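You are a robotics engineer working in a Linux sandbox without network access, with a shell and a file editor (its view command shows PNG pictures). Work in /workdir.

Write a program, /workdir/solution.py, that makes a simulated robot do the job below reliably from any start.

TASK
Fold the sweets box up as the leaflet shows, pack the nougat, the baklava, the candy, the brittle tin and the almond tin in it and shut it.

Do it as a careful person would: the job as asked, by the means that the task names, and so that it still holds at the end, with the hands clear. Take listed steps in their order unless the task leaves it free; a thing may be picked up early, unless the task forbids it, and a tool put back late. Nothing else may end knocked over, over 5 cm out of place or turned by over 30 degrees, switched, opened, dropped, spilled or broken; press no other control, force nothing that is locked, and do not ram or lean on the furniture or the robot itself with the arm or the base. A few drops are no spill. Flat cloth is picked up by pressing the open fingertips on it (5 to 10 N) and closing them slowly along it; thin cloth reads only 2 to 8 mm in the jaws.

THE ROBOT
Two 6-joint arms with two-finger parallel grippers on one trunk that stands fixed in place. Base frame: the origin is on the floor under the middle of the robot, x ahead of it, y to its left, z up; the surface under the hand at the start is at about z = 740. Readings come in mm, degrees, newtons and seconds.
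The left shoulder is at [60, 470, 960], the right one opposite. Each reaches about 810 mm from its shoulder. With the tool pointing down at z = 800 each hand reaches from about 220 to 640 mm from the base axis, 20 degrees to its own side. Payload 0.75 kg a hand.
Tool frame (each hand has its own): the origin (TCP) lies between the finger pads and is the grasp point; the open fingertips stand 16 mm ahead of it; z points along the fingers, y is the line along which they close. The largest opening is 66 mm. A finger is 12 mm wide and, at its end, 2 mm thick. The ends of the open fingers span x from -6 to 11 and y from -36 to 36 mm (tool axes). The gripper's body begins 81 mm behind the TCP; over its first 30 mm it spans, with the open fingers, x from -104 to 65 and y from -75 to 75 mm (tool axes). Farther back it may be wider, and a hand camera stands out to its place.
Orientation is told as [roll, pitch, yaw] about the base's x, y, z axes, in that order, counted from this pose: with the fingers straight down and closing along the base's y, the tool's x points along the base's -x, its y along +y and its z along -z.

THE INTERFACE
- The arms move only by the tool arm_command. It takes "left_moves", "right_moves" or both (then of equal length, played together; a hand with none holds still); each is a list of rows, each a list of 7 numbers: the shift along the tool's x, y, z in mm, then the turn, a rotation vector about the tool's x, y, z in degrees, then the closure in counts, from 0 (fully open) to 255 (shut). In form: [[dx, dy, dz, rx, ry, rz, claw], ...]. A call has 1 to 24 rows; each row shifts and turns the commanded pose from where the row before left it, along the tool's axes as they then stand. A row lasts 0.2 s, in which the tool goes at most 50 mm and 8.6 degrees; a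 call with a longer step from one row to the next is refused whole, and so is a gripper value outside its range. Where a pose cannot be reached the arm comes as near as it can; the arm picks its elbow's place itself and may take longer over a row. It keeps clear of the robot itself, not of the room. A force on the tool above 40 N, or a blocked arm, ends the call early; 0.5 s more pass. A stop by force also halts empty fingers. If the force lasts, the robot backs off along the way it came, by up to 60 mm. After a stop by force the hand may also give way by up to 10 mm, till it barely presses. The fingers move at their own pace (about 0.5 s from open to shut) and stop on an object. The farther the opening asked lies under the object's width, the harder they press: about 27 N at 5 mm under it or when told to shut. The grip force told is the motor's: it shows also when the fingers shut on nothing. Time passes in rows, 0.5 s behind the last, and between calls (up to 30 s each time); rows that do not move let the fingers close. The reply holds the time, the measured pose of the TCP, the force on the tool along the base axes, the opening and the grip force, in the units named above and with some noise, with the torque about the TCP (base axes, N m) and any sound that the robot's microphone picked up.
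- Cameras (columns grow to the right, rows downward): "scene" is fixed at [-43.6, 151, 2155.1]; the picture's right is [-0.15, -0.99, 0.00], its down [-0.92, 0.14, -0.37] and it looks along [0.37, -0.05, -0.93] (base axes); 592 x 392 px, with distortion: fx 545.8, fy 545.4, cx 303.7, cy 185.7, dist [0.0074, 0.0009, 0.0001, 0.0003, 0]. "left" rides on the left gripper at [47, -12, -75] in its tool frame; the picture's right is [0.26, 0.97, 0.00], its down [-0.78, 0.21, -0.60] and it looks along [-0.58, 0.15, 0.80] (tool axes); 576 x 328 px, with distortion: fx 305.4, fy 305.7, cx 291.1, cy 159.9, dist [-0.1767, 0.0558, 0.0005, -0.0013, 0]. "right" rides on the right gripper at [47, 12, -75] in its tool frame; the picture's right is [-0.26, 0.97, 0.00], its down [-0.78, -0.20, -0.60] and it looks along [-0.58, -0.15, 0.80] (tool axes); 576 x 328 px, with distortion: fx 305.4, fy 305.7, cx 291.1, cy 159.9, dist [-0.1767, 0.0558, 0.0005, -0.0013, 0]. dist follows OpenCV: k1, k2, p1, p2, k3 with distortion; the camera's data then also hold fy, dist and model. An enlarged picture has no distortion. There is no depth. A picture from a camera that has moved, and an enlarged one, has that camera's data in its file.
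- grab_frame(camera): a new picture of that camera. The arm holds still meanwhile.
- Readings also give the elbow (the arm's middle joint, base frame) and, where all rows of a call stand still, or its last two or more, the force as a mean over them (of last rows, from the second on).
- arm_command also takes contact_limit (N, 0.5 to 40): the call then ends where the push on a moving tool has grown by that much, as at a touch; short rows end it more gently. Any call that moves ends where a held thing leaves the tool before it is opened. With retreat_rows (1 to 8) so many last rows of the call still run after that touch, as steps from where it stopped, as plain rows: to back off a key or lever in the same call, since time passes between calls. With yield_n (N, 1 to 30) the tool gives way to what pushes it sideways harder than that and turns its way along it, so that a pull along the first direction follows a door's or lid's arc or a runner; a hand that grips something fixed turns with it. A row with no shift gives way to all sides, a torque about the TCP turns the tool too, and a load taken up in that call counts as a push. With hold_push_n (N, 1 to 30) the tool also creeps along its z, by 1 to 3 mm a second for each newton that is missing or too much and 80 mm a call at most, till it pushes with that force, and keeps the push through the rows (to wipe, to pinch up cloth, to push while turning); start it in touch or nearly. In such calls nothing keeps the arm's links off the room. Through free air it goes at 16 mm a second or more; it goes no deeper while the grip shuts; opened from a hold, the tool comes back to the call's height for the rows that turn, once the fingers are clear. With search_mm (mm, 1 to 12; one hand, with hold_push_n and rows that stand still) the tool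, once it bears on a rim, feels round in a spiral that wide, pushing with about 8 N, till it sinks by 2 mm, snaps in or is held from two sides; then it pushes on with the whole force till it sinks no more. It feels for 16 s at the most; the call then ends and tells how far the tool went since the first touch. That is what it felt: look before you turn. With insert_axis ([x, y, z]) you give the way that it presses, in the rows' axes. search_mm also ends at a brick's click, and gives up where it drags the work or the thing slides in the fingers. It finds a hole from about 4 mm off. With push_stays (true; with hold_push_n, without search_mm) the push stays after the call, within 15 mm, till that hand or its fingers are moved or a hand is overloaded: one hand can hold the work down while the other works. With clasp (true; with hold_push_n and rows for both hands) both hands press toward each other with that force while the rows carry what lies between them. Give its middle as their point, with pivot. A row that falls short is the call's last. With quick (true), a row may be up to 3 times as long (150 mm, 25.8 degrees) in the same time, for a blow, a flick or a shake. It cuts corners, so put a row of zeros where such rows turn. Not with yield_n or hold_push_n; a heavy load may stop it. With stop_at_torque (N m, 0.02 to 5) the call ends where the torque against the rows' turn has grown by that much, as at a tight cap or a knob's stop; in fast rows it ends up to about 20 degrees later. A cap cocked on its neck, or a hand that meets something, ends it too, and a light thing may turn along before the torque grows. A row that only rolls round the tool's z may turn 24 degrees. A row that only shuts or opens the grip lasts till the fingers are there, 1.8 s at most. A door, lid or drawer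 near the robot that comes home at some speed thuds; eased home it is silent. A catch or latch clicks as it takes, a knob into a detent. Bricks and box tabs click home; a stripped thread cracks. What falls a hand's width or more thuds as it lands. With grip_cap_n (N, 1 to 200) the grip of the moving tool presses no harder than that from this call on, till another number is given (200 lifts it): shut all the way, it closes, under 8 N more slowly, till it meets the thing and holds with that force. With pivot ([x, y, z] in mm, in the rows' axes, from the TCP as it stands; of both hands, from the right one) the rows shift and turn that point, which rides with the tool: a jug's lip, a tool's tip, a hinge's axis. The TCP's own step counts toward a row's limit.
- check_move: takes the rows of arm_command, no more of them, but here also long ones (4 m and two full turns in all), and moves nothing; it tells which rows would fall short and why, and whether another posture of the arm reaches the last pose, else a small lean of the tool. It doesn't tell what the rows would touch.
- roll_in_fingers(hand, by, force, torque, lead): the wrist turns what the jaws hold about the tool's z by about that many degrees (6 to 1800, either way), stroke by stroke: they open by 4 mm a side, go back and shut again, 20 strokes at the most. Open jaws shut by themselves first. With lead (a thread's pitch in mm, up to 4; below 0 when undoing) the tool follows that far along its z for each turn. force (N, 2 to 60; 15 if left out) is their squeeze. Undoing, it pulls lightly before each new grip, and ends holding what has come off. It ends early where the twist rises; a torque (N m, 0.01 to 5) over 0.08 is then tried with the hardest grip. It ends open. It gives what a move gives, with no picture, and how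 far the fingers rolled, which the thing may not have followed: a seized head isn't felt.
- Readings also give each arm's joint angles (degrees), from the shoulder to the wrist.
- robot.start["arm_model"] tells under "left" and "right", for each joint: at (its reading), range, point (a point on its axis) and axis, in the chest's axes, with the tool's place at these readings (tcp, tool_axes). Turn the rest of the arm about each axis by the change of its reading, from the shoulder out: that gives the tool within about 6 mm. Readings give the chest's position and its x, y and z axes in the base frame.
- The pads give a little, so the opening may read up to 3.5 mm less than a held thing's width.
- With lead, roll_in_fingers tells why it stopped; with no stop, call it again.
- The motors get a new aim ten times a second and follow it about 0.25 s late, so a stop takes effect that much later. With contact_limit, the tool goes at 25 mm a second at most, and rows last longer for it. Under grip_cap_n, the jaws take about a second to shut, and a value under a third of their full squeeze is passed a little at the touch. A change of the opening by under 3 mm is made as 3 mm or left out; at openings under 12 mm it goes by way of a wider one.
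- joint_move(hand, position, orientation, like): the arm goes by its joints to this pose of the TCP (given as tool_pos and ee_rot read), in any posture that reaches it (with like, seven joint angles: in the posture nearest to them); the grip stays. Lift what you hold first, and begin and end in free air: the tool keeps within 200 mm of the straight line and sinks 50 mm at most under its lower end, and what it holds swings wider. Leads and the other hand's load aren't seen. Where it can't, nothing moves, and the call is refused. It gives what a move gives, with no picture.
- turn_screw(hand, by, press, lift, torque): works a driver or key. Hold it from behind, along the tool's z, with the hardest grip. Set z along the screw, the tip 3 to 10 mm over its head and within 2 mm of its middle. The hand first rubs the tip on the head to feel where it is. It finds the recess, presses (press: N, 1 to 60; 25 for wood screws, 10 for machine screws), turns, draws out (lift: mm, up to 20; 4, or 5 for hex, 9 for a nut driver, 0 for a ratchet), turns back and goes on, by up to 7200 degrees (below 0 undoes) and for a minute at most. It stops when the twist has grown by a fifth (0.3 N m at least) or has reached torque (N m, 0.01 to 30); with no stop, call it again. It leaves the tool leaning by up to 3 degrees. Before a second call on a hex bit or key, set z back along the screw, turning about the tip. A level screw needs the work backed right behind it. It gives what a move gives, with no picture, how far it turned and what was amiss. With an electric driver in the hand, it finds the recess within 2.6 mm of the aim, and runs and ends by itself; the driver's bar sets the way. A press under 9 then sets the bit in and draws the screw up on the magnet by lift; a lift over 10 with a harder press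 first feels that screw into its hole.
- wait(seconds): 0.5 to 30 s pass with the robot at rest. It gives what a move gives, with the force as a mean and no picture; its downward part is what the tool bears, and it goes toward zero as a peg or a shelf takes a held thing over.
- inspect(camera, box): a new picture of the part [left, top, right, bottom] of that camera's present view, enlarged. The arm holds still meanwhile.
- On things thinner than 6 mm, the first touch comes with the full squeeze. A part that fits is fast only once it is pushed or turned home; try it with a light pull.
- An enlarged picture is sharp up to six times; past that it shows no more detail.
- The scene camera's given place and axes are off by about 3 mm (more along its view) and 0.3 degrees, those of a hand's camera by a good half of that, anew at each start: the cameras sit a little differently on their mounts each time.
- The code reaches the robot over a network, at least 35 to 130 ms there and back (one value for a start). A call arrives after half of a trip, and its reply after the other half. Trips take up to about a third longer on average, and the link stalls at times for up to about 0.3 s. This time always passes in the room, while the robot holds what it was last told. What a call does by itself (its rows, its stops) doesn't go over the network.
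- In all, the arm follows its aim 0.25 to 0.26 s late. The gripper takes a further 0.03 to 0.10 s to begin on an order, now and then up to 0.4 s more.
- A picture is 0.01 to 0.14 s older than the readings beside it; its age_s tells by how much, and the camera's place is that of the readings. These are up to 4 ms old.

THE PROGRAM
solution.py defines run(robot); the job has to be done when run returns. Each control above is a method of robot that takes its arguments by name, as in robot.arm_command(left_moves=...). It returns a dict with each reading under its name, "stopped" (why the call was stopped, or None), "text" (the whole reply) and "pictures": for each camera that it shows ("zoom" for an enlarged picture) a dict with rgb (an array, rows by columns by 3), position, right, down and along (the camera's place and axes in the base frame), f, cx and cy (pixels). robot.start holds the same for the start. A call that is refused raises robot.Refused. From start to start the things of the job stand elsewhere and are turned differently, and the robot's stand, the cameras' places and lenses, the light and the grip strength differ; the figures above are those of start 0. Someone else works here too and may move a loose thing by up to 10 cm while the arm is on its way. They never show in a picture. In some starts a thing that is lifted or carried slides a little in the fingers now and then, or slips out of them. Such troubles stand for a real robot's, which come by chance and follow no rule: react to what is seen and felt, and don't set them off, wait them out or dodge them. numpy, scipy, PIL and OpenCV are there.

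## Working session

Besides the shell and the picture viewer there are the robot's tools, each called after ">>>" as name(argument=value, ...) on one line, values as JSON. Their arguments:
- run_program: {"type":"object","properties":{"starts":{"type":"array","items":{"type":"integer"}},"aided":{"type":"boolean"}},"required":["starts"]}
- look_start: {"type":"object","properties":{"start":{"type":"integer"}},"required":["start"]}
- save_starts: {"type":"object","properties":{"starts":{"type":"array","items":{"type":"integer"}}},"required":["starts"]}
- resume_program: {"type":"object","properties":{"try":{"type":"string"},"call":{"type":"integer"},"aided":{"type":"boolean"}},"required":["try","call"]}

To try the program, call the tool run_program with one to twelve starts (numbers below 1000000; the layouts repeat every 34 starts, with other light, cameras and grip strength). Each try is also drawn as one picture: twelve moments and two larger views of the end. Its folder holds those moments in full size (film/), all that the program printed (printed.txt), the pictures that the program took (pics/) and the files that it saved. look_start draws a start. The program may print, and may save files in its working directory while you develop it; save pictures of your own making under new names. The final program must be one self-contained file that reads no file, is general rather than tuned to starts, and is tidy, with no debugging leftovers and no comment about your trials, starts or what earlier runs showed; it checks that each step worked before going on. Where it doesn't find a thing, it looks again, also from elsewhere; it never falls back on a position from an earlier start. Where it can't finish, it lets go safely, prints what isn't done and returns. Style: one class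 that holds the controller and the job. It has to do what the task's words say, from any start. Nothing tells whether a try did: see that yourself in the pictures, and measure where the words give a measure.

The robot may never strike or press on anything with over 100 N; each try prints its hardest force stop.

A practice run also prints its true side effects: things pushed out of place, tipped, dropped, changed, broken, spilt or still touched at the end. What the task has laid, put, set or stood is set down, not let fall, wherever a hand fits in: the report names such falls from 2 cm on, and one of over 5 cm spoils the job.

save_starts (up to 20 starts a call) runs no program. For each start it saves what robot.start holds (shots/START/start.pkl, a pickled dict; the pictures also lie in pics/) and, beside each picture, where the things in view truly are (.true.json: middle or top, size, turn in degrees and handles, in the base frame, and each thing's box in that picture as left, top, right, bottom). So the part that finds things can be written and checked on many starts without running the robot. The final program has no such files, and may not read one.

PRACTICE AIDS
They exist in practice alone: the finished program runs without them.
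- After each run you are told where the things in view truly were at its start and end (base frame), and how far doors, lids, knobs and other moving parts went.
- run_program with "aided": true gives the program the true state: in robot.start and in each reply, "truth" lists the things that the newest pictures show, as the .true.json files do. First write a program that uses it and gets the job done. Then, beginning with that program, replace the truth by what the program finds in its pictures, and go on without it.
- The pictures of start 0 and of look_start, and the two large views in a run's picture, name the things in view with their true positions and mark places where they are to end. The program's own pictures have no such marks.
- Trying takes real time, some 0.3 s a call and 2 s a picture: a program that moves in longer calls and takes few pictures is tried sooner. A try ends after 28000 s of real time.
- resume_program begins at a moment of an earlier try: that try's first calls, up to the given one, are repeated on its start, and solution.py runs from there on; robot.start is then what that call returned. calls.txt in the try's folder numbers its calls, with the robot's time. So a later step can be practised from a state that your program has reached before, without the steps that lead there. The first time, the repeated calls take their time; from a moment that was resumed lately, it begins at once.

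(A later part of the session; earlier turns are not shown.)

```bash
cd /workdir; cat dev/head.py dev/ctl.py
```

```text
"""Fold a mailer box from its flat blank, pack five sweets in it and shut it.

Lengths are in mm, angles in degrees, forces in N.  The box frame has its origin
on the table under the middle of the floor panel, with y toward the lid.
"""
import re
from collections import namedtuple
from contextlib import suppress
from functools import partial
from itertools import product

import cv2
import numpy as np
from scipy.ndimage import map_coordinates
from scipy.optimize import least_squares
from scipy.spatial.transform import Rotation

HANDS = ("left", "right")
SIDE = {"left": 1, "right": -1}
OTHER = {"left": "right", "right": "left"}
TABLE = 740.0
CARD = 3.0
EASEL = np.array([200.0, 215.0, 305.0])
UP = np.array([0.0, 0.0, 1.0])
GRID = np.arange(0.0, 1500.0, 5.0)
GROUND = np.stack(np.broadcast_arrays(GRID[:, None], GRID - 750, TABLE), -1)
COMPASS = np.array([wave(np.radians(np.arange(0, 360, 10))) for wave in (np.cos, np.sin)])

# The arms: links, joint senses and limits, servo stiffness, sag and friction.
SHOULDER = {h: np.array([60.0, 470.0 * SIDE[h], 960.0]) for h in HANDS}
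SENSE = {"left": np.array([-1.0, 1, 1, -1, 1, -1]), "right": np.ones(6)}
UPPER_ARM, FOREARM, WRIST = np.array([59.55, 0.0, 300.0]), 300.0, 199.7
FLANGE = np.array([[0.0, 0, 1], [0, 1, 0], [-1, 0, 0]])
DOWN = np.diag([-1.0, 1.0, -1.0])
JOINT_LOW = np.array([-170.0, -100, 14, -165, 10, -170])
JOINT_HIGH = np.array([170.0, 68, 170, 165, 122, 170])
TRUNK = (182.0, 837.0)
SERVO = np.radians([80.0, 250, 210, 55, 110, 35])
SAG = np.array([0.0, 0.21, 0.07, 1.5, 1.5, 4.0])
PLAY = np.array([0.28, 0.70, 0.52, 0.05, 0.10, 0.30])
TIP = np.array([3.0, 0.0, 16.0])
OPEN = 66.0
BITE = 13.0

# A hand as balls (x, y, distance behind the fingertips, radius); a finger's y counts from its inner face.
FINGER = np.array([(k * x, y, h, r) for x, y, h, r in (
    (2.5, 1.7, 3, 2.3), (4.5, 3.3, 10, 3), (6.5, 5.6, 20, 4), (8.5, 8.4, 32, 5.5), (11.5, 11.6, 46, 7.3),
    (14.5, 15.3, 62, 9.5), (13, 16.5, 78, 12)) for k in (1, -1)])
BODY = np.array([(x, y, 101, 15) for x in (-9, 14) for y in range(-63, 64, 21)] + [
    (50, 12, 95, 16), (30, 12, 100, 12), (-97, 0, 131, 33), (-60, 0, 127, 30), (-9, 0, 131, 32),
    (0, 0, 175, 44), (0, 0, 216, 46)], float)
LOAD = np.array([(x, y, 3, 16) for x in (-12, 12) for y in (-16, 16)], float)

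# The blank: for each panel its parent, a point and the axis of its crease, and its outline.
PANELS = {
    "floor": (None, None, None, [(84, -84), (84, 84), (-84, 84), (-84, -84)]),
    "front": ("floor", (0, -84), (-1, 0), [(85, -134), (85, -84), (-85, -84), (-85, -134)]),
    "rim": ("front", (0, -134), (-1, 0), [(81, -141), (81, -134), (-81, -134), (-81, -141)]),
    "inner": ("rim", (0, -141), (-1, 0), [
        (-78.2, -189.8), (-64, -189.8), (-61.8, -193), (-30.8, -193), (-28.3, -189.8), (28.3, -189.8),
        (30.8, -193), (61.8, -193), (64, -189.8), (78.2, -189.8), (80.7, -141), (-80.7, -141)]),
    "back": ("floor", (0, 84), (1, 0), [(84, 84), (84, 134.3), (-84, 134.3), (-84, 84)]),
    "lid": ("back", (0, 134.3), (1, 0), [(80.3, 134.3), (80.3, 292.5), (-80.3, 292.5), (-80.3, 134.3)]),
    "flap": ("lid", (0, 292.5), (1, 0), [(74.7, 292.5), (63, 334.2), (-63, 334.2), (-74.7, 292.5)]),
}
for _s in (1, -1):
    for _name, _parent, _point, _axis, _outline in (
            ("side", "floor", (84, 0), (0, -_s), [(84, -81.6), (134, -81.6), (134, 81.6), (84, 81.6)]),
            ("front ear", ("side", _s), (0, -81), (-1, 0),
             [(87.5, -141.3), (122, -141.3), (131.8, -121.5), (131.8, -81.6), (87.5, -81.6)]),
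            ("back ear", ("side", _s), (0, 81), (1, 0),
             [(87.5, 81.6), (131.8, 81.6), (131.8, 117.5), (122, 138), (87.5, 138)]),
            ("wing", "lid", (79.5, 0), (0, -_s), [
                (80.3, 141), (87.6, 142.3), (96.6, 148.3), (103.5, 156), (113.2, 170.3), (121.3, 187),
                (121.3, 269.5), (80.3, 286)])):
        PANELS[_name, _s] = (_parent, (_point[0] * _s, _point[1]), _axis, [(x * _s, y) for x, y in _outline][::_s])

FRONT_EARS = (("front ear", 1), ("front ear", -1))
LOCKED = {"front": 90.0, "rim": 80.0, "inner": 99.0, **dict.fromkeys(FRONT_EARS, 90.0)}
RIM = (0.0, -80.0, 53.5)

# How front wall, rim and inner wall share the turn as they are rolled over; once the last two are curled, a push on
# the inner wall no longer raises the front wall.
ROLL = np.array([(0, 0, 0), (0, 0, 18), (11, 8, 31), (24, 10, 36), (86, 10, 36), (90, 12, 40), (90, 13, 77),
                 (90, 18, 107), (90, 23, 123), (90, 58, 122), (90, 90, 122)], float)
CURLED = 90.0

# The sweets in the order of packing: their size, their place in the box (across it, and toward the left hand); then
# all their shades and those that only they have, each as lowest and highest hue, least saturation and least vividness.
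Sweet = namedtuple("Sweet", "size round slot shades mark")
SWEETS = {
    "nougat": Sweet((55, 40, 20), False, (-48, 23.5), (78, 160, 0.14, 0.42), (92, 130, 0.2, 0.52)),
    "baklava": Sweet((50, 42, 21), False, (0, 23.5), (-35, 8, 0.12, 0.42), (-20, 4, 0.15, 0.6)),
    "candy": Sweet((56, 36, 20), False, (46, 23.5), (32.5, 60, 0.25, 0.79), (37, 52, 0.31, 0.87)),
    "brittle tin": Sweet((50, 50, 20), True, (-31, -37.5), (4, 17, 0.3, 0.6), (5, 15, 0.44, 0.91)),
    "almond tin": Sweet((50, 50, 20), True, (31, -37.5), (180, 240, 0.12, 0.4), (198, 225, 0.2, 0.5)),
}
CARD_TINT = np.float32((1.0, 0.963, 0.895))

# One moment of a fold: where the hand is, how it pushes and with which finger, how the card then stands, and from how
# far off the hand comes in.
Step = namedtuple("Step", "pose opening force finger folds clear", defaults=[13])


class Failed(Exception):
    """A step of the job could not be done."""


def turn(axis, angle):
    """Rotation about the x, y or z axis (0, 1, 2)."""
    c, s = np.cos(np.radians(angle)), np.sin(np.radians(angle))
    i, j = (axis + 1) % 3, (axis + 2) % 3
    R = np.eye(3)
    R[i, i], R[i, j], R[j, i], R[j, j] = c, -s, s, c
    return R


def spin(vector):
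    return cv2.Rodrigues(np.radians(np.asarray(vector, float)))[0]


def spin_of(R):
    return Rotation.from_matrix(R).as_rotvec(degrees=True)


def frame(R=None, p=(0, 0, 0)):
    M = np.eye(4)
    M[:3, :3], M[:3, 3] = np.eye(3) if R is None else R, p
    return M


def inverse(M):
    return frame(M[:3, :3].T, -M[:3, :3].T @ M[:3, 3])


def carry(M, points):
    return np.asarray(points, float) @ M[:3, :3].T + M[:3, 3]


def blend(A, B, t):
    R = A[:3, :3] @ spin(t * spin_of(A[:3, :3].T @ B[:3, :3]))
    return frame(R, A[:3, 3] + t * (B[:3, 3] - A[:3, 3]))


def unit(v):
    return np.asarray(v, float) / max(np.linalg.norm(v), 1e-9)


def wrap(angle):
    return (angle + 180) % 360 - 180


def lean(heading, tilt, roll=0.0):
    """Fingers leaning by tilt from straight down toward heading, rolled about themselves."""
    return turn(2, heading) @ turn(1, -tilt) @ DOWN @ turn(2, roll)


def axes(z, y):
    """Orientation whose fingers point along z and close as nearly along y as they can."""
    z = unit(z)
    y = unit(y - z * np.dot(y, z))
    return np.c_[np.cross(y, z), y, z]


def sin(angle):
    return np.sin(np.radians(angle))


def cos(angle):
    return np.cos(np.radians(angle))


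def title(panel):
    return panel if isinstance(panel, str) else f"{'right' if panel[1] > 0 else 'left'} {panel[0]}"


def on_table(place, height=0.0):
    return frame(turn(2, place[2]), (place[0], place[1], TABLE + height))


def arm_chain(hand, q):
    """Pose of the TCP, and each joint's axis and a point on it."""
    q = q * SENSE[hand]
    R1 = turn(2, q[0])
    R2 = R1 @ turn(1, q[1])
    R3 = R2 @ turn(1, q[2] - 90)
    R5 = R3 @ turn(0, q[3]) @ turn(1, q[4])
    elbow = SHOULDER[hand] + R2 @ UPPER_ARM
    wrist = elbow + FOREARM * R3[:, 0]
    axes = np.array([UP, R1[:, 1], R1[:, 1], R3[:, 0], R5[:, 1], R5[:, 0]]) * SENSE[hand][:, None]
    points = np.array([SHOULDER[hand], SHOULDER[hand], elbow, wrist, wrist, wrist])
    return frame(R5 @ turn(0, q[5]) @ FLANGE, wrist + WRIST * R5[:, 0]), axes, points


def arm_angles(hand, M):
    """Joint angles that put the TCP at M; out of reach, the elbow comes out straight."""
    R = M[:3, :3] @ FLANGE.T
    w = M[:3, 3] - WRIST * R[:, 0] - SHOULDER[hand]
    upper, d = np.linalg.norm(UPPER_ARM), np.linalg.norm(w)
    crook = np.arctan2(UPPER_ARM[0], UPPER_ARM[2])
    at_shoulder = np.arccos(np.clip((upper ** 2 + d ** 2 - FOREARM ** 2) / (2 * upper * d), -1, 1))
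    at_elbow = np.arccos(np.clip((upper ** 2 + FOREARM ** 2 - d ** 2) / (2 * upper * FOREARM), -1, 1))
    q = np.degrees([np.arctan2(w[1], w[0]), np.arccos(w[2] / d) - at_shoulder - crook, np.pi - at_elbow + crook])
    W = (turn(2, q[0]) @ turn(1, q[1] + q[2] - 90)).T @ R
    wrist = [np.arctan2(W[1, 0], -W[2, 0]), np.arccos(np.clip(W[0, 0], -1, 1)), np.arctan2(W[0, 1], W[0, 2])]
    return np.r_[q, np.degrees(wrist)] * SENSE[hand]


def joint_loads(hand, q, force):
    """Torques (N m) at the joints from the arm's weight, and from a force (x, y, z[, aside]) at the fingertips."""
    M, axes, points = arm_chain(hand, q)
    shoulder, elbow, wrist = points[1:4]
    masses = ((0.8, 0.6 * elbow + 0.4 * shoulder, 2), (0.32, 0.65 * elbow + 0.35 * wrist, 3),
              (0.41, 0.15 * elbow + 0.85 * wrist, 4), (0.12, wrist + 45 * M[:3, 2], 5),
              (0.45, carry(M, (-8, 0, -95)), 6))
    weight = np.zeros(6)
    for mass, at, joints in masses:
        weight[:joints] += (np.cross(at - points, -9.81e-3 * mass * UP) * axes).sum(1)[:joints]
    at = carry(M, TIP + (0, sum(force[3:]), 0))
    return weight, (np.cross(at - points, force[:3]) * axes).sum(1) / 1000


def hand_balls(hand, M, opening, load=None):
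    """Balls (centre, radius, distance behind the fingertips) that cover a hand at M, its load and its forearm."""
    finger = FINGER + (0, opening / 2, 0, 0)
    balls = np.r_[finger, finger * (1, -1, 1, 1), BODY * (1, -SIDE[hand], 1, 1), LOAD[:4 if load else 0]]
    elbow, wrist = arm_chain(hand, arm_angles(hand, M @ frame(p=-TIP)))[2][2:4]
    arm = np.c_[np.linspace(wrist, elbow, 7)[1:], np.full((6, 2), (36, 300))]
    return np.r_[np.c_[carry(M, balls[:, :3] * (1, 1, -1)), balls[:, 3], balls[:, 2]], arm]


def room_between(a, b):
    """Least gap between two sets of balls; near the fingertips a gap counts for more."""
    gap = np.linalg.norm(a[:, None, :3] - b[:, :3], axis=2) - a[:, 3:4] - b[:, 3]
    return (gap * np.maximum(1, 70 / (np.maximum(a[:, 4:], b[:, 4]) + 20))).min()


def trunk_gap(balls):
    return (np.linalg.norm(np.maximum(balls[:, (0, 2)] - TRUNK, 0), axis=1) - balls[:, 3]).min(keepdims=True)


def leaning_board(place):
    """The easel, with the middle of its lower edge at a place, as a block."""
    return inverse(on_table(place) @ frame(turn(1, 27))), np.array([-5, -EASEL[1], -100]), EASEL


def panel_frames(folds):
    """For each panel, the map from the flat blank to the box frame."""
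    frames = {}
    for name, (parent, point, axis, _) in PANELS.items():
        if parent is None:
            frames[name] = np.eye(4)
        else:
            R, p = spin(np.r_[axis, 0] * folds.get(name, 0.0)), np.r_[point, CARD / 2]
            frames[name] = frames[parent] @ frame(R, p - R @ p)
    return frames


def cut_edges(spacing):
    """Points along the blank's outer cut edges, as (panel, point, outward normal)."""
    shapes = [np.float32(panel[3]) for panel in PANELS.values()]
    found = []
    for name, shape in zip(PANELS, shapes):
        for a, b in zip(shape, np.roll(shape, -1, 0)):
            length = np.linalg.norm(b - a)
            along, count = (b - a) / length, max(1, int(length / spacing))
            normal = np.array([along[1], -along[0]], float)
            for s in 2 + (np.arange(count) + 0.5) / count * (length - 4) if length > 8 else ():
                p = a + along * s
                if all(cv2.pointPolygonTest(other, tuple(p + 6 * normal), True) < -2 for other in shapes):
                    found.append((name, np.r_[p, CARD], np.r_[normal, 0]))
    return found


def project(picture, camera, points):
    """Pixels of points seen from the camera pose, and whether they fall inside the picture."""
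    X = (np.asarray(points, float) - camera[:3, 3]) @ camera[:3, :3]
    depth = np.maximum(X[..., 2], 1e-3)
    x, y = X[..., 0] / depth, X[..., 1] / depth
    r2 = np.minimum(x * x + y * y, 4)
    k1, k2, p1, p2, k3 = picture.get("dist", np.zeros(5))
    gain = 1 + r2 * (k1 + r2 * (k2 + r2 * k3))
    u = (x * gain + 2 * p1 * x * y + p2 * (r2 + 2 * x * x)) * picture["f"] + picture["cx"]
    v = (y * gain + 2 * p2 * x * y + p1 * (r2 + 2 * y * y)) * picture.get("fy", picture["f"]) + picture["cy"]
    rows, columns = picture["rgb"].shape[:2]
    return np.stack([u, v], -1), (X[..., 2] > 20) & (u > 2) & (u < columns - 3) & (v > 2) & (v < rows - 3)


def sample(image, pixels):
    return map_coordinates(image, [pixels[..., 1], pixels[..., 0]], order=1, mode="nearest")


def given_camera(picture):
    U, _, V = np.linalg.svd(np.c_[picture["right"], picture["down"], picture["along"]])
    return frame(U @ V, picture["position"])


def sweet_corners(name):
    """Points on the edges of a sweet's top and bottom."""
    sweet = SWEETS[name]
    ring = COMPASS.T if sweet.round else np.array(list(product((1, -1), repeat=2)))
    return np.vstack([np.c_[ring / 2, np.full(len(ring), z)] for z in (0, 1)]) * sweet.size


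def outline_points(spacing):
    """Points round every panel of the flat blank: the panel's number, the point and the outward normal."""
    found = []
    for number, panel in enumerate(PANELS.values()):
        shape = np.array(panel[3], float)
        for a, b in zip(shape, np.roll(shape, -1, 0)):
            count, along = int(np.linalg.norm(b - a) / spacing + 0.3), unit(b - a)
            found += [(number, *(a + (b - a) * (k + 0.5) / count), 0, along[1], -along[0], 0) for k in range(count)]
    found = np.array(found)
    return found[:, 0].astype(int), found[:, 1:4], found[:, 4:]


def panel_chart():
    """The flat blank as a chart of panel numbers, two cells to the mm, with its origin at cell 400, 400."""
    chart = np.full((1100, 800), -1, np.int32)
    for number, panel in enumerate(PANELS.values()):
        cv2.fillPoly(chart, [np.int32(np.round(np.array(panel[3]) * 2 + 400))], number)
    return chart


OWNER, POINTS, NORMALS = outline_points(7)
CHART = panel_chart()
FACE = np.argwhere(CHART[::10, ::10] >= 0) * 10
CUT = CHART[tuple(np.int32((POINTS + 1.2 * NORMALS) * 2 + 400.5).T[1::-1])] < 0


def frames_at(place, folds):
    return on_table(place) @ np.array(list(panel_frames(folds).values()))


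def placed(frames, index, points):
    """Where points of the outline lie in the base frame."""
    return np.einsum("nij,nj->ni", frames[OWNER[index], :3, :3], points) + frames[OWNER[index], :3, 3]


def first_hit(frames, eye, targets):
    """How far behind each target the ray from the eye first meets a panel, and which panel that is."""
    R, rays = frames[:, :3, :3], targets - eye
< truncated lines 343-575 >
...ANDS})

    def withdraw(self):
        """Let go of whatever the hands touch and draw them back."""
        for hand in sorted(HANDS, key=lambda h: np.linalg.norm(self.push[h])):
            for _ in range(3):
                M = self.pose(hand)
                if M[2, 3] > TABLE + 150 and not self.push[hand].any():
                    break
                try:
                    self.goal[hand], self.push[hand] = M, np.zeros(3)
                    self.move(hand, opening=min(OPEN, self.width(hand) + 30), grip=200, rest=2)
                    self.move(hand, M @ frame(p=(0, 0, -30)), self.back_off(M, 75), step=12)
                    break
                except Failed:
                    continue

    def stand_by(self):
        """Bring both hands to their lookouts."""
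        routes = {h: self.route(h, self.lookout(h), OPEN)[0] for h in HANDS}
        for hand in sorted(HANDS, key=lambda h: -routes[h]):
            if np.linalg.norm((inverse(self.lookout(hand)) @ self.goal[hand] - np.eye(4)) * (90, 90, 90, 1)) > 25:
                self.travel(hand, self.back_off(self.lookout(hand), 10), self.opening(hand))
                self.move(hand, self.lookout(hand), opening=OPEN, grip=200, rest=1)
        if self.adrift:
            self.anchor()

    def come_clear(self):
        """Stand by; hands that are stopped on their way there are drawn back and set out anew."""
        for _ in range(2):
            with suppress(Failed, self.robot.Refused):
                return self.stand_by()
            self.withdraw()
        return self.stand_by()

    # ------------------------------------------------------------------ the cameras

    def view_of(self, name, picture):
        """A picture with the motor angles under which it was taken."""
        view = dict(picture, name=name, rgb=np.asarray(picture["rgb"]), given=given_camera(picture))
        if name in HANDS:
            view["q"] = arm_angles(name, view["given"] @ inverse(self.mount[name]))
        colour = cv2.GaussianBlur(view["rgb"].astype(np.float32), (0, 0), 0.7)
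        view["red"], view["blue"] = colour[..., 0], colour[..., 2]
        return view

    def look(self, name, box=None):
        if box is None:
            return self.view_of(name, self.call("grab_frame", camera=name)["pictures"][name])
        return self.view_of(name, self.call("inspect", camera=name, box=box)["pictures"]["zoom"])

    def camera(self, view, errors=None):
        """True pose of the camera of a view."""
        name = view["name"]
        errors = self.errors[name] if errors is None else errors
        seat = view["given"] if name == "scene" else self.tcp_at(name, view["q"], errors) @ self.mount[name]
        return seat @ frame(spin(errors[-3:]), errors[-6:-3])

    def box(self):
        return on_table(self.place)

    @staticmethod
    def card_and_table(view):
        """How much each pixel looks like pale card, and like the brown table."""
        ratio = view["blue"] / (view["red"] + 1)
        return (np.clip((ratio - 0.58) * 8, 0, 1) * np.clip((view["red"] - 60) / 40, 0, 1),
                np.clip((0.68 - ratio) * 8, 0, 1) * np.clip((view["red"] - 30) / 25, 0, 1))

    def flat_edges(self):
        B = self.box()
        return carry(B, [e[1] for e in self.edges]), np.array([e[2] for e in self.edges]) @ B[:3, :3].T

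    @staticmethod
    def find_rim(view, camera, points, normals, reach):
        """Where card meets table near the projected points: which were found, their pixels and normals."""
        pixels, seen = project(view, camera, points)
        tangent = project(view, camera, points + np.cross(normals, UP))[0] - pixels
        across = tangent[:, ::-1] * [-1, 1] / (np.linalg.norm(tangent, axis=1, keepdims=True) + 1e-9)
        across *= np.sign((across * (project(view, camera, points + normals)[0] - pixels)).sum(1))[:, None]
        offsets = np.arange(-reach - 3, reach + 3.1, 0.5)
        line = pixels[:, None] + offsets[:, None] * across[:, None]
        blue, red = sample(view["blue"], line), sample(view["red"], line)
        drop = blue[:, 4:-8] - blue[:, 8:-4]
        likely = (red[:, 12:] > 35) & (blue[:, 12:] < 0.72 * red[:, 12:]) & (blue[:, :-12] > 0.66 * red[:, :-12])
        i, k = np.arange(len(points)), (drop * likely)[:, 1:-1].argmax(1) + 1
        a, b, c = drop[i, k - 1], drop[i, k], drop[i, k + 1]
        offset = offsets[6:-6][k] + 0.5 * np.clip(0.5 * (a - c) / np.minimum(a - 2 * b + c, -1e-3), -1, 1)
        found = seen & likely[i, k] & (b > 0.15 * blue[i, k]) & (points[:, 0] > TRUNK[0] + 45)
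        return found, (pixels + offset[:, None] * across)[found], across[found]

    def match_blank(self, view, spread):
        """Pixels of the flat blank's rim in a view whose camera may be turned by up to spread degrees."""
        points, normals = self.flat_edges()
        camera = self.camera(view)
        card, table = (cv2.GaussianBlur(m, (0, 0), 2) for m in self.card_and_table(view))
        pivot, grid = camera @ frame(p=(0, 0, 60)), np.linspace(-spread, spread, 2 * int(spread) + 1)

        def score(C):
            (inner, seen), (outer, _) = project(view, C, points - 4 * normals), project(view, C, points + 4 * normals)
            return (sample(card, inner) * sample(table, outer) * seen).sum()

        camera = max((pivot @ frame(spin((a, b, c))) @ inverse(pivot) @ camera
                      for a in grid for b in grid for c in grid[::2]), key=score)
        for reach in (12, 8, 5, 3, 3):
            found, pixels, across = self.find_rim(view, camera, points, normals, reach)
            if found.sum() < 25:
                return None

            def misfit(x):
                at = project(view, camera @ frame(spin(x[3:]), x[:3]), points[found])[0]
                return np.r_[((at - pixels) * across).sum(1), x[:3] / 30, x[3:] / 5]

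            fit = least_squares(misfit, np.zeros(6), loss="cauchy", f_scale=reach / 6)
            camera = camera @ frame(spin(fit.x[3:]), fit.x[:3])
        close = abs(fit.fun[:-6]) < 1.2
        if close.sum() < max(25, 0.6 * len(close)):
            return None
        return view, np.flatnonzero(found)[close], pixels[close], across[close]

    def adjust(self, matches):
        """Fit the blank's place and the errors of arms and cameras to matched views; tells the worst one's miss."""
        arm = np.r_[1.0, 0.7, 0.7, 3, 1, 2.5, 3, 3, 3, 0.5, 0.5, 0.2, 1, 1, 2.5, 0.2, 0.2, 0.2]
        scale = np.r_[arm, arm, 3, 3, 5, 0.3, 0.3, 0.3, 300, 300, 300]
        place, rim = self.place.copy(), np.array([e[1] for e in self.edges])

        def unpack(x):
            x = x * scale
            return {"left": x[:18], "right": x[18:36], "scene": x[36:42]}, place + x[42:]

        def misfit(x):
            errors, at = unpack(x)
            parts = [x]
            for view, index, pixels, across in matches:
                seen = project(view, self.camera(view, errors[view["name"]]), carry(on_table(at), rim[index]))[0]
                miss = ((seen - pixels) * across).sum(1) / 1.5
                parts.append(miss / (1 + miss ** 2) ** 0.3)
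            return np.concatenate(parts)

        start = np.r_[self.errors["left"], self.errors["right"], self.errors["scene"], 0, 0, 0] / scale
        fit = least_squares(misfit, start, x_scale="jac", max_nfev=25)
        self.errors, self.place = unpack(fit.x)
        parts = np.split(fit.fun, np.cumsum([len(start)] + [len(match[1]) for match in matches]))[1:-1]
        return 1.5 * max(np.percentile(abs(part), 70) for part in parts)

    def search_blank(self, views):
        """The blank's place from views of the table: the best match of its rim and its face."""
        cell = 4.0
        xs, ys = np.arange(-150, 1000, cell), np.arange(-600, 600, cell)
        ground = np.stack([*np.meshgrid(xs, ys, indexing="ij"), np.full((len(xs), len(ys)), TABLE + CARD)], -1)
        card, table = np.zeros((2,) + ground.shape[:2], np.float32)
        for view in views:
            pixels, seen = project(view, self.camera(view), ground)
            weight = seen * (1.0 if view["name"] == "scene" else 0.35)
            for total, mask in zip((card, table), self.card_and_table(view)):
                total += sample(mask, pixels) * weight
        rim = np.array([e[1][:2] + 8 * e[2][:2] for e in self.edges])
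        best, half = (-np.inf, None), 90
        for yaw in range(-180, 180, 3):
            R = turn(2, yaw)[:2, :2]
            face, ring = np.zeros((2, 2 * half + 1, 2 * half + 1), np.float32)
            for panel in PANELS.values():
                cv2.fillPoly(face, [np.int32(np.round(np.array(panel[3]) @ R.T / cell + half))[:, ::-1]], 1.0)
            for i, j in np.int32(np.round(rim @ R.T / cell + half)):
                cv2.circle(ring, (int(j), int(i)), 2, 1.0, -1)
            ring *= 1 - face
            score = (cv2.matchTemplate(card - 1.5 * table, face / face.sum(), cv2.TM_CCORR)
                     + cv2.matchTemplate(table - 0.5 * card, ring / ring.sum(), cv2.TM_CCORR))
            i, j = np.unravel_index(score.argmax(), score.shape)
            best = max(best, (score[i, j], (xs[i + half], ys[j + half], yaw)))
        return np.array(best[1], float)

    def viewpoint(self, hand, target, distance, R, aside=0.0):
        """Pose of the fingertips with orientation R from which the camera faces target."""
        mount = self.mount[hand]
        at = target - R @ mount[:3, :3] @ unit((aside * SIDE[hand], -0.1, 1)) * distance
        return frame(R, at - R @ (mount[:3, 3] - TIP))

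    def survey_poses(self, hand, count=6):
        """Poses that see much of the blank's rim and differ widely in every joint."""
        points, _ = self.flat_edges()
        picture = self.lenses[hand]
        free = cv2.erode(np.uint8(self.finger_mask(hand) == 0), np.ones((9, 9), np.uint8)).astype(np.float32)
        random, options = self.random, []
        for _ in range(1500):
            R = lean(-60 * SIDE[hand] + random.uniform(-90, 90), random.uniform(0, 35), random.uniform(-180, 180))
            target = carry(self.box(), (random.uniform(-100, 100), random.uniform(-150, 280), 0))
            M = self.viewpoint(hand, target, random.uniform(220, 340), R)
            x, y, z = M[:3, 3]
            if z < TABLE + 75 or not 290 < x < 500 or y * SIDE[hand] < -60 or self.margin(hand, M) < 12:
                continue
            pixels, seen = project(picture, M @ frame(p=-TIP) @ self.mount[hand], points)
            options.append(((sample(free, pixels) * seen).sum(), self.solve(hand, M), M))
        options = sorted(options, key=lambda o: -o[0])[:max(count, len(options) // 2)]
        chosen, scale = options[:1], np.array([15, 12, 20, 20, 20, 110])
        while len(chosen) < min(count, len(options)):
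            chosen.append(max(options, key=lambda o: o[0] * min(np.linalg.norm((o[1] - c[1]) / scale) for c in chosen)))
        return [c[2] for c in sorted(chosen, key=lambda c: -c[1][5])]

    def finger_mask(self, hand):
        """Where the open fingers stand in a hand's picture."""
        return np.uint8(np.asarray(self.lenses[hand]["rgb"]).max(2) < 70)

    def survey(self, views):
        """Find the blank and learn from views of it how arms and cameras truly stand; tells whether all agree."""
        self.errors = {name: np.zeros_like(errors) for name, errors in self.errors.items()}
        matches, miss = [], np.inf
        for hand in (None, *HANDS):
            for M in self.survey_poses(hand) if hand else ():
                path = self.swing(hand, M, OPEN, 75)
                self.follow(**{hand: path + path[-1:] * 2})
                views.append(self.look(hand))
                match = self.match_blank(views[-1], 6 if sum(m[0]["name"] == hand for m in matches) < 2 else 2)
                if match:
                    matches.append(match)
                    self.adjust(matches)
            self.spread_arms()
            views.append(self.look("scene"))
            if not hand:
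                self.place = self.search_blank(views)
            matches += filter(None, [self.match_blank(views[-1], 0)])
            miss = self.adjust(matches) if matches else miss
        print("calibrated", "".join(m[0]["name"][0] for m in matches), round(miss, 2), self.place)  #dev
        return miss < 1.0 and all(sum(m[0]["name"] == hand for m in matches) > 3 for hand in HANDS)

    def calibrate(self):
        """Get to know the arms, the cameras, the table and where the blank and the sweets lie."""
        views = [self.view_of(name, picture) for name, picture in self.lenses.items()]
        self.anchor()
        for _ in range(3):
            if self.survey(views):
                break
            self.stand_by()
            views = [self.look(hand) for hand in HANDS]
        else:
            raise Failed("the blank cannot be made out")
        self.measure_table(views)
        self.find_easel()
        self.balance(views)
        views = [self.prepare(view) for view in views]
        for name in reversed(SWEETS):
            self.search(name, views)

    def measure_table(self, views):
        """Map the bare table top and find its near edge."""
        bare = np.zeros(GROUND.shape[:2], np.uint8)
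        for view in views:
            pixels, seen = project(view, self.camera(view), GROUND)
            bare |= seen & (sample(self.card_and_table(view)[1], pixels) > 0.8)
        for panel in PANELS.values():
            outline = carry(self.box(), np.c_[panel[3], np.zeros(len(panel[3]))])[:, :2] + (0, 750)
            cv2.fillPoly(bare, [np.int32(outline[:, ::-1] / GRID[1] + 0.5)], 2)
        self.bare = cv2.morphologyEx(np.uint8(bare > 0), cv2.MORPH_CLOSE, np.ones((3, 3), np.uint8))
        beside = abs(GRID - 750) < 450
        top = ((bare == 1)[:, beside].sum(1) / (bare != 2)[:, beside].sum(1)) > 0.4
        middle = int(self.place[0] / GRID[1])
        self.near_edge = min(GRID[np.flatnonzero(~top[:middle])[-1] + 1], self.place[0] - 120)
        print("table", self.near_edge); cv2.imwrite('bare.png', bare[::-1, ::-1] * 120)  #dev

    def find_easel(self):
        """Find the leaflet's easel by the ground that it hides, and keep it as a block that leans back."""
        best, half = (-np.inf, None), 60
        cells = GRID[1] * (np.indices((2 * half + 1, 2 * half + 1)).transpose(1, 2, 0) - half)
        for yaw in range(-30, 31, 2):
            deep, aside = np.moveaxis(cells @ turn(2, yaw)[:2, :2], 2, 0)
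            foot = (abs(deep - 45) < 45) & (abs(aside) < EASEL[1])
            around = (abs(deep - 25) < 65) & (abs(aside) < EASEL[1] + 40) & ~foot
            pattern = np.float32(around / around.sum() - foot / foot.sum())
            score = cv2.matchTemplate(np.float32(self.bare), pattern, cv2.TM_CCORR)[40:110]
            i, j = np.unravel_index(score.argmax(), score.shape)
            best = max(best, (score[i, j], (GRID[i + 40 + half], GRID[j + half] - 750, yaw)))
        print("easel", best)  #dev
        self.fixtures.append(leaning_board(best[1]))
```

```bash
cd /workdir; sed -n 1,250p dev/ctl.py
```

```text
class BoxFolder:
    """The controller of both arms and the job that it does."""

    def __init__(self, robot):
        self.robot = robot
        self.reply = robot.start
        self.command = {h: self.read_pose(h) for h in HANDS}
        self.claw = {h: 0 for h in HANDS}
        self.mount = {h: inverse(self.read_pose(h)) @ given_camera(robot.start["pictures"][h]) for h in HANDS}
        self.lenses = robot.start["pictures"]
        self.errors = {"left": np.zeros(18), "right": np.zeros(18), "scene": np.zeros(6)}
        self.bias = {h: np.zeros(6) for h in HANDS}
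        self.goal = {h: self.pose(h) for h in HANDS}
        self.push = {h: np.zeros(3) for h in HANDS}
        self.adrift, self.heard = True, ""
        self.troubles, self.random = 0, np.random.default_rng(0)
        self.place = np.zeros(3)
        self.folds = {name: 0.0 for name in PANELS}
        self.sweets = {}
        self.views = []  #dev
        self.white = dict.fromkeys(self.lenses, (190.0, 183.0, 170.0))
        self.bare, self.near_edge, self.fixtures = None, None, []
        self.edges = cut_edges(5)

    # ------------------------------------------------------------------ the arms

    def call(self, control, **arguments):
        reply = getattr(self.robot, control)(**arguments)
        if "left_tool_pos" in reply:
            self.reply = reply
        self.heard += str(reply.get("heard") or "")
        return reply

    def read_pose(self, hand):
        R = Rotation.from_euler("xyz", self.reply[hand + "_ee_rot"], degrees=True).as_matrix()
        return frame(R @ DOWN, self.reply[hand + "_tool_pos"])

    def motors(self, hand):
        return arm_angles(hand, self.read_pose(hand))

    @staticmethod
    def stand(hand, errors):
        """How the arm's foot truly stands against its drawing."""
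        R = spin(errors[9:12])
        return frame(R, SHOULDER[hand] - R @ SHOULDER[hand] + errors[6:9])

    def tcp_at(self, hand, q, errors):
        return self.stand(hand, errors) @ arm_chain(hand, q + errors[:6])[0]

    def pose(self, hand):
        """True pose of the point between the fingertips."""
        return self.tcp_at(hand, self.motors(hand), self.errors[hand]) @ frame(p=TIP)

    def solve(self, hand, M):
        """Motor angles that truly put the point between the fingertips at M."""
        errors = self.errors[hand]
        return arm_angles(hand, inverse(self.stand(hand, errors)) @ M @ frame(p=-TIP)) - errors[:6]

    def margin(self, hand, M):
        """Degrees that the nearest joint has left to its limit at M."""
        q = self.solve(hand, M)
        return min((q - JOINT_LOW).min(), (JOINT_HIGH - q).min())

    def aim_for(self, hand, q, sense, force):
        """Commanded pose under which the soft joints come to q while the fingertips push with force."""
        weight, load = joint_loads(hand, q, force)
        return arm_chain(hand, q - SAG * weight + PLAY * sense + load / SERVO + self.bias[hand])[0]

    def rows_along(self, hand, path):
        """Rows for a path of (true pose, opening, force), with sag and friction made up for."""
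        command, rows = self.command[hand], []
        q_before = self.solve(hand, self.goal[hand]) if np.any(path[0][2]) else self.motors(hand)
        sense = np.zeros(6)
        for M, opening, force in path:
            q = self.solve(hand, M)
            step = q - q_before
            if (q < JOINT_LOW - 4).any() or (q > JOINT_HIGH + 2).any() or abs(step).max() > 90:
                raise Failed(f"the {hand} hand cannot reach where it has to go")
            sense = np.where(abs(step) > 1e-6, np.clip(step / 0.05, -1, 1), sense)
            target = self.aim_for(hand, q, sense, force)
            D = inverse(command) @ target
            shift, rotation = D[:3, 3], spin_of(D[:3, :3])
            part = min(1.0, 49.5 / (np.linalg.norm(shift) + 1e-9), 8.55 / (np.linalg.norm(rotation) + 1e-9))
            rows.append([*(part * shift).tolist(), *(part * rotation).tolist(), round(255 * (1 - opening / OPEN))])
            command, q_before = command @ frame(spin(part * rotation), part * shift), q
        return rows

    def follow(self, grip=None, **paths):
        """Play the hands' paths together; a stop because the card gave way between the fingers is passed over."""
        length = max(map(len, paths.values()))
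        paths = {h: path + path[-1:] * (length - len(path)) for h, path in paths.items()}
        rows = {h: self.rows_along(h, path) for h, path in paths.items()}
        for first in range(0, length, 24):
            part = {h: rows[h][first:first + 24] for h in rows}
            reply = self.call("arm_command", **{h + "_moves": part[h] for h in part},
                              **({"grip_cap_n": grip} if grip else {}))
            self.claw.update({h: part[h][-1][6] for h in part})
            if reply["stopped"] or "out of reach" in reply["text"]:
                staying = {h: [(self.goal[h], self.opening(h), self.push[h])] * 2 for h in HANDS}
                self.adrift = True
                for h in HANDS if "now the measured one" in reply["text"] else part:
                    self.command[h] = self.aim_for(h, self.motors(h), np.zeros(6), (0, 0, 0))
                    self.goal[h], self.push[h] = self.pose(h), np.zeros(3)
                slip = re.search(r"row (\d+).*left the tool", reply["stopped"] or "")
                if not slip:
                    raise Failed(reply["stopped"] or "a pose is out of reach")
                print('  resumed', self.ncall)  #dev
                done = min(first + int(slip[1]), length - 1)
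                return self.follow(**{**staying, **{h: path[done:] for h, path in paths.items()}})
            for h in part:
                for row in part[h]:
                    self.command[h] = self.command[h] @ frame(spin(row[3:6]), row[:3])
        for h, path in paths.items():
            self.goal[h], self.push[h] = path[-1][0], np.array(path[-1][2], float)

    def width(self, hand):
        return self.reply[hand + "_gripper_width"]

    def opening(self, hand):
        return OPEN * (1 - self.claw[hand] / 255)

    def line(self, hand, poses, step=20.0, opening=None, force=(0, 0, 0), start=None):
        """A path through the poses in straight pieces, in rows of at most step mm."""
        path, A = [], self.goal[hand] if start is None else start
        opening = self.opening(hand) if opening is None else opening
        for B in poses:
            D = inverse(A) @ B
            count = int(max(np.linalg.norm(D[:3, 3]) / step, np.linalg.norm(spin_of(D[:3, :3])) / min(7, step))) + 1
            path += [(blend(A, B, (i + 1) / count), opening, force) for i in range(count)]
            A = B
        return path

    def move(self, hand, *poses, rest=0, grip=None, **how):
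        path = self.line(hand, poses or [self.goal[hand]], **how)
        self.follow(grip, **{hand: path + path[-1:] * rest})

    def settle(self, hand, within=1.0, tries=3):
        """Work off what friction has left of the error, in free air."""
        for _ in range(tries):
            if np.linalg.norm(self.pose(hand)[:3, 3] - self.goal[hand][:3, 3]) < within:
                return
            miss = self.solve(hand, self.goal[hand]) - self.motors(hand)
            self.follow(**{hand: [(self.goal[hand], self.opening(hand), (0, 0, 0))]})
            left = self.solve(hand, self.goal[hand]) - self.motors(hand)
            self.bias[hand] += np.clip(0.7 * left, -0.3, 0.3) * (abs(miss) > 0.03)

    def swing(self, hand, M, opening, height, start=None):
        """A path to M by the joints, with the fingertips at a height over the table except at its two ends."""
        A, path, floor = self.goal[hand] if start is None else start, [], TABLE + height
        ends = [frame(p=UP * max(0, floor - X[2, 3])) @ X for X in (A, M)]
        q0, q1 = (self.solve(hand, X) for X in ends)
        poses = []
        for t in np.linspace(0, 1, 61):
            X = self.tcp_at(hand, q0 + t * (q1 - q0), self.errors[hand]) @ frame(p=TIP)
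            poses.append(frame(p=UP * max(0, floor - X[2, 3])) @ X)
        poses = [A] + poses + [M]
        steps = [inverse(X) @ Y for X, Y in zip(poses, poses[1:])]
        cost = np.r_[0, np.cumsum([1e-6 + max(np.linalg.norm(D[:3, 3]) / 36, np.linalg.norm(spin_of(D[:3, :3])) / 7.5)
                                   for D in steps])]
        for s in np.linspace(0, cost[-1], int(cost[-1]) + 2)[1:]:
            i = min(np.searchsorted(cost, s) - 1, len(steps) - 1)
            X = blend(poses[i], poses[i + 1], (s - cost[i]) / (cost[i + 1] - cost[i]))
            path.append((X, opening, (0, 0, 0)))
        return path

    def ways(self, hand, M, opening, lowest):
        """Paths to M: straight swings at rising heights, then detours by an upright pose nearer the trunk."""
        for height in range(lowest, 320, 45):
            yield self.swing(hand, M, opening, height)
        q0, q1 = self.solve(hand, self.goal[hand]), self.solve(hand, M)
        for height, x, t in product((240, 170, 290), (420, 340), (1, 0.5, 0)):
            X = arm_chain(hand, q0 + t * (q1 - q0))[0]
            via = frame(axes(-UP, X[:3, 1]), (x, X[1, 3], TABLE + height))
            yield (self.swing(hand, via, opening, height if t == 1 else lowest)
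                   + self.swing(hand, M, opening, height if t == 0 else lowest, via))

    def route(self, hand, M, opening, lowest=90, load=None):
        """The first way to M that clears the box and the other hand, with the room that it leaves."""
        things, other = self.standing(self.folds) + self.lying(load), self.balls(OTHER[hand])
        best, enough = (-np.inf, None), 16
        for path in self.ways(hand, M, opening, lowest):
            if min(self.margin(hand, X) for X, _, _ in path) < -2:
                continue
            balls = [hand_balls(hand, X, max(opening, self.width(hand)), load) for X, _, _ in path[:-1] or path]
            room = min(min(self.room(b, things), room_between(b, other) - 10) for b in balls)
            if room > best[0] + 2:
                best = (room, path)
            enough -= 0.5
            if best[0] > enough:
                break
        return best if best[1] else (0, self.swing(hand, M, opening, 20))

    def travel(self, hand, M, opening, **how):
        self.follow(**{hand: self.route(hand, M, opening, **how)[1]})

    def balls(self, hand):
        return hand_balls(hand, self.pose(hand), self.width(hand))

    @staticmethod
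    def back_off(M, distance):
        return frame(p=distance * unit(UP - M[:3, 2])) @ M

    def anchor(self):
        """Make the commanded poses known by small moves to poses given outright."""
        for hand in HANDS:
            M = frame(p=10 * UP) @ self.read_pose(hand)
            angles = Rotation.from_matrix(M[:3, :3] @ DOWN).as_euler("xyz", degrees=True)
            self.call("joint_move", hand=hand, position=M[:3, 3].tolist(), orientation=angles.tolist(),
                      like=self.reply[hand + "_joint angles"])
            self.command[hand], self.goal[hand] = M, self.pose(hand)
        self.adrift = False

    def lookout(self, hand, aside=False):
        """Where a hand waits with its camera on the box: near the trunk, or out at its side."""
        target = np.clip(carry(self.box(), (0, 45, 0)), (400, -60, 0), (430, 60, np.inf))
        if aside:
            return self.viewpoint(hand, target, 490, lean(-112 * SIDE[hand], 22), 0.05)
        return self.viewpoint(hand, target, 440, lean(-70 * SIDE[hand], 6), -0.09)

    def step_aside(self):
        """Take both hands out to their sides."""
        paths = {h: self.swing(h, self.lookout(h, True), OPEN, 150) for h in HANDS}
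        self.follow(**{h: path + path[-1:] for h, path in paths.items()})

    def spread_arms(self):
        self.follow(**{h: self.swing(h, frame(lean(-45 * SIDE[h], 0), (320, 370 * SIDE[h], 960)), OPEN, 0)
                       for h in HANDS})

    def withdraw(self):
        """Let go of whatever the hands touch and draw them back."""
        for hand in sorted(HANDS, key=lambda h: np.linalg.norm(self.push[h])):
            for _ in range(3):
                M = self.pose(hand)
                if M[2, 3] > TABLE + 150 and not self.push[hand].any():
                    break
                try:
                    self.goal[hand], self.push[hand] = M, np.zeros(3)
                    self.move(hand, opening=min(OPEN, self.width(hand) + 30), grip=200, rest=2)
                    self.move(hand, M @ frame(p=(0, 0, -30)), self.back_off(M, 75), step=12)
                    break
                except Failed:
                    continue

    def stand_by(self):
        """Bring both hands to their lookouts."""
        routes = {h: self.route(h, self.lookout(h), OPEN)[0] for h in HANDS}
        for hand in sorted(HANDS, key=lambda h: -routes[h]):
            if np.linalg.norm((inverse(self.lookout(hand)) @ self.goal[hand] - np.eye(4)) * (90, 90, 90, 1)) > 25:
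                self.travel(hand, self.back_off(self.lookout(hand), 10), self.opening(hand))
                self.move(hand, self.lookout(hand), opening=OPEN, grip=200, rest=1)
```

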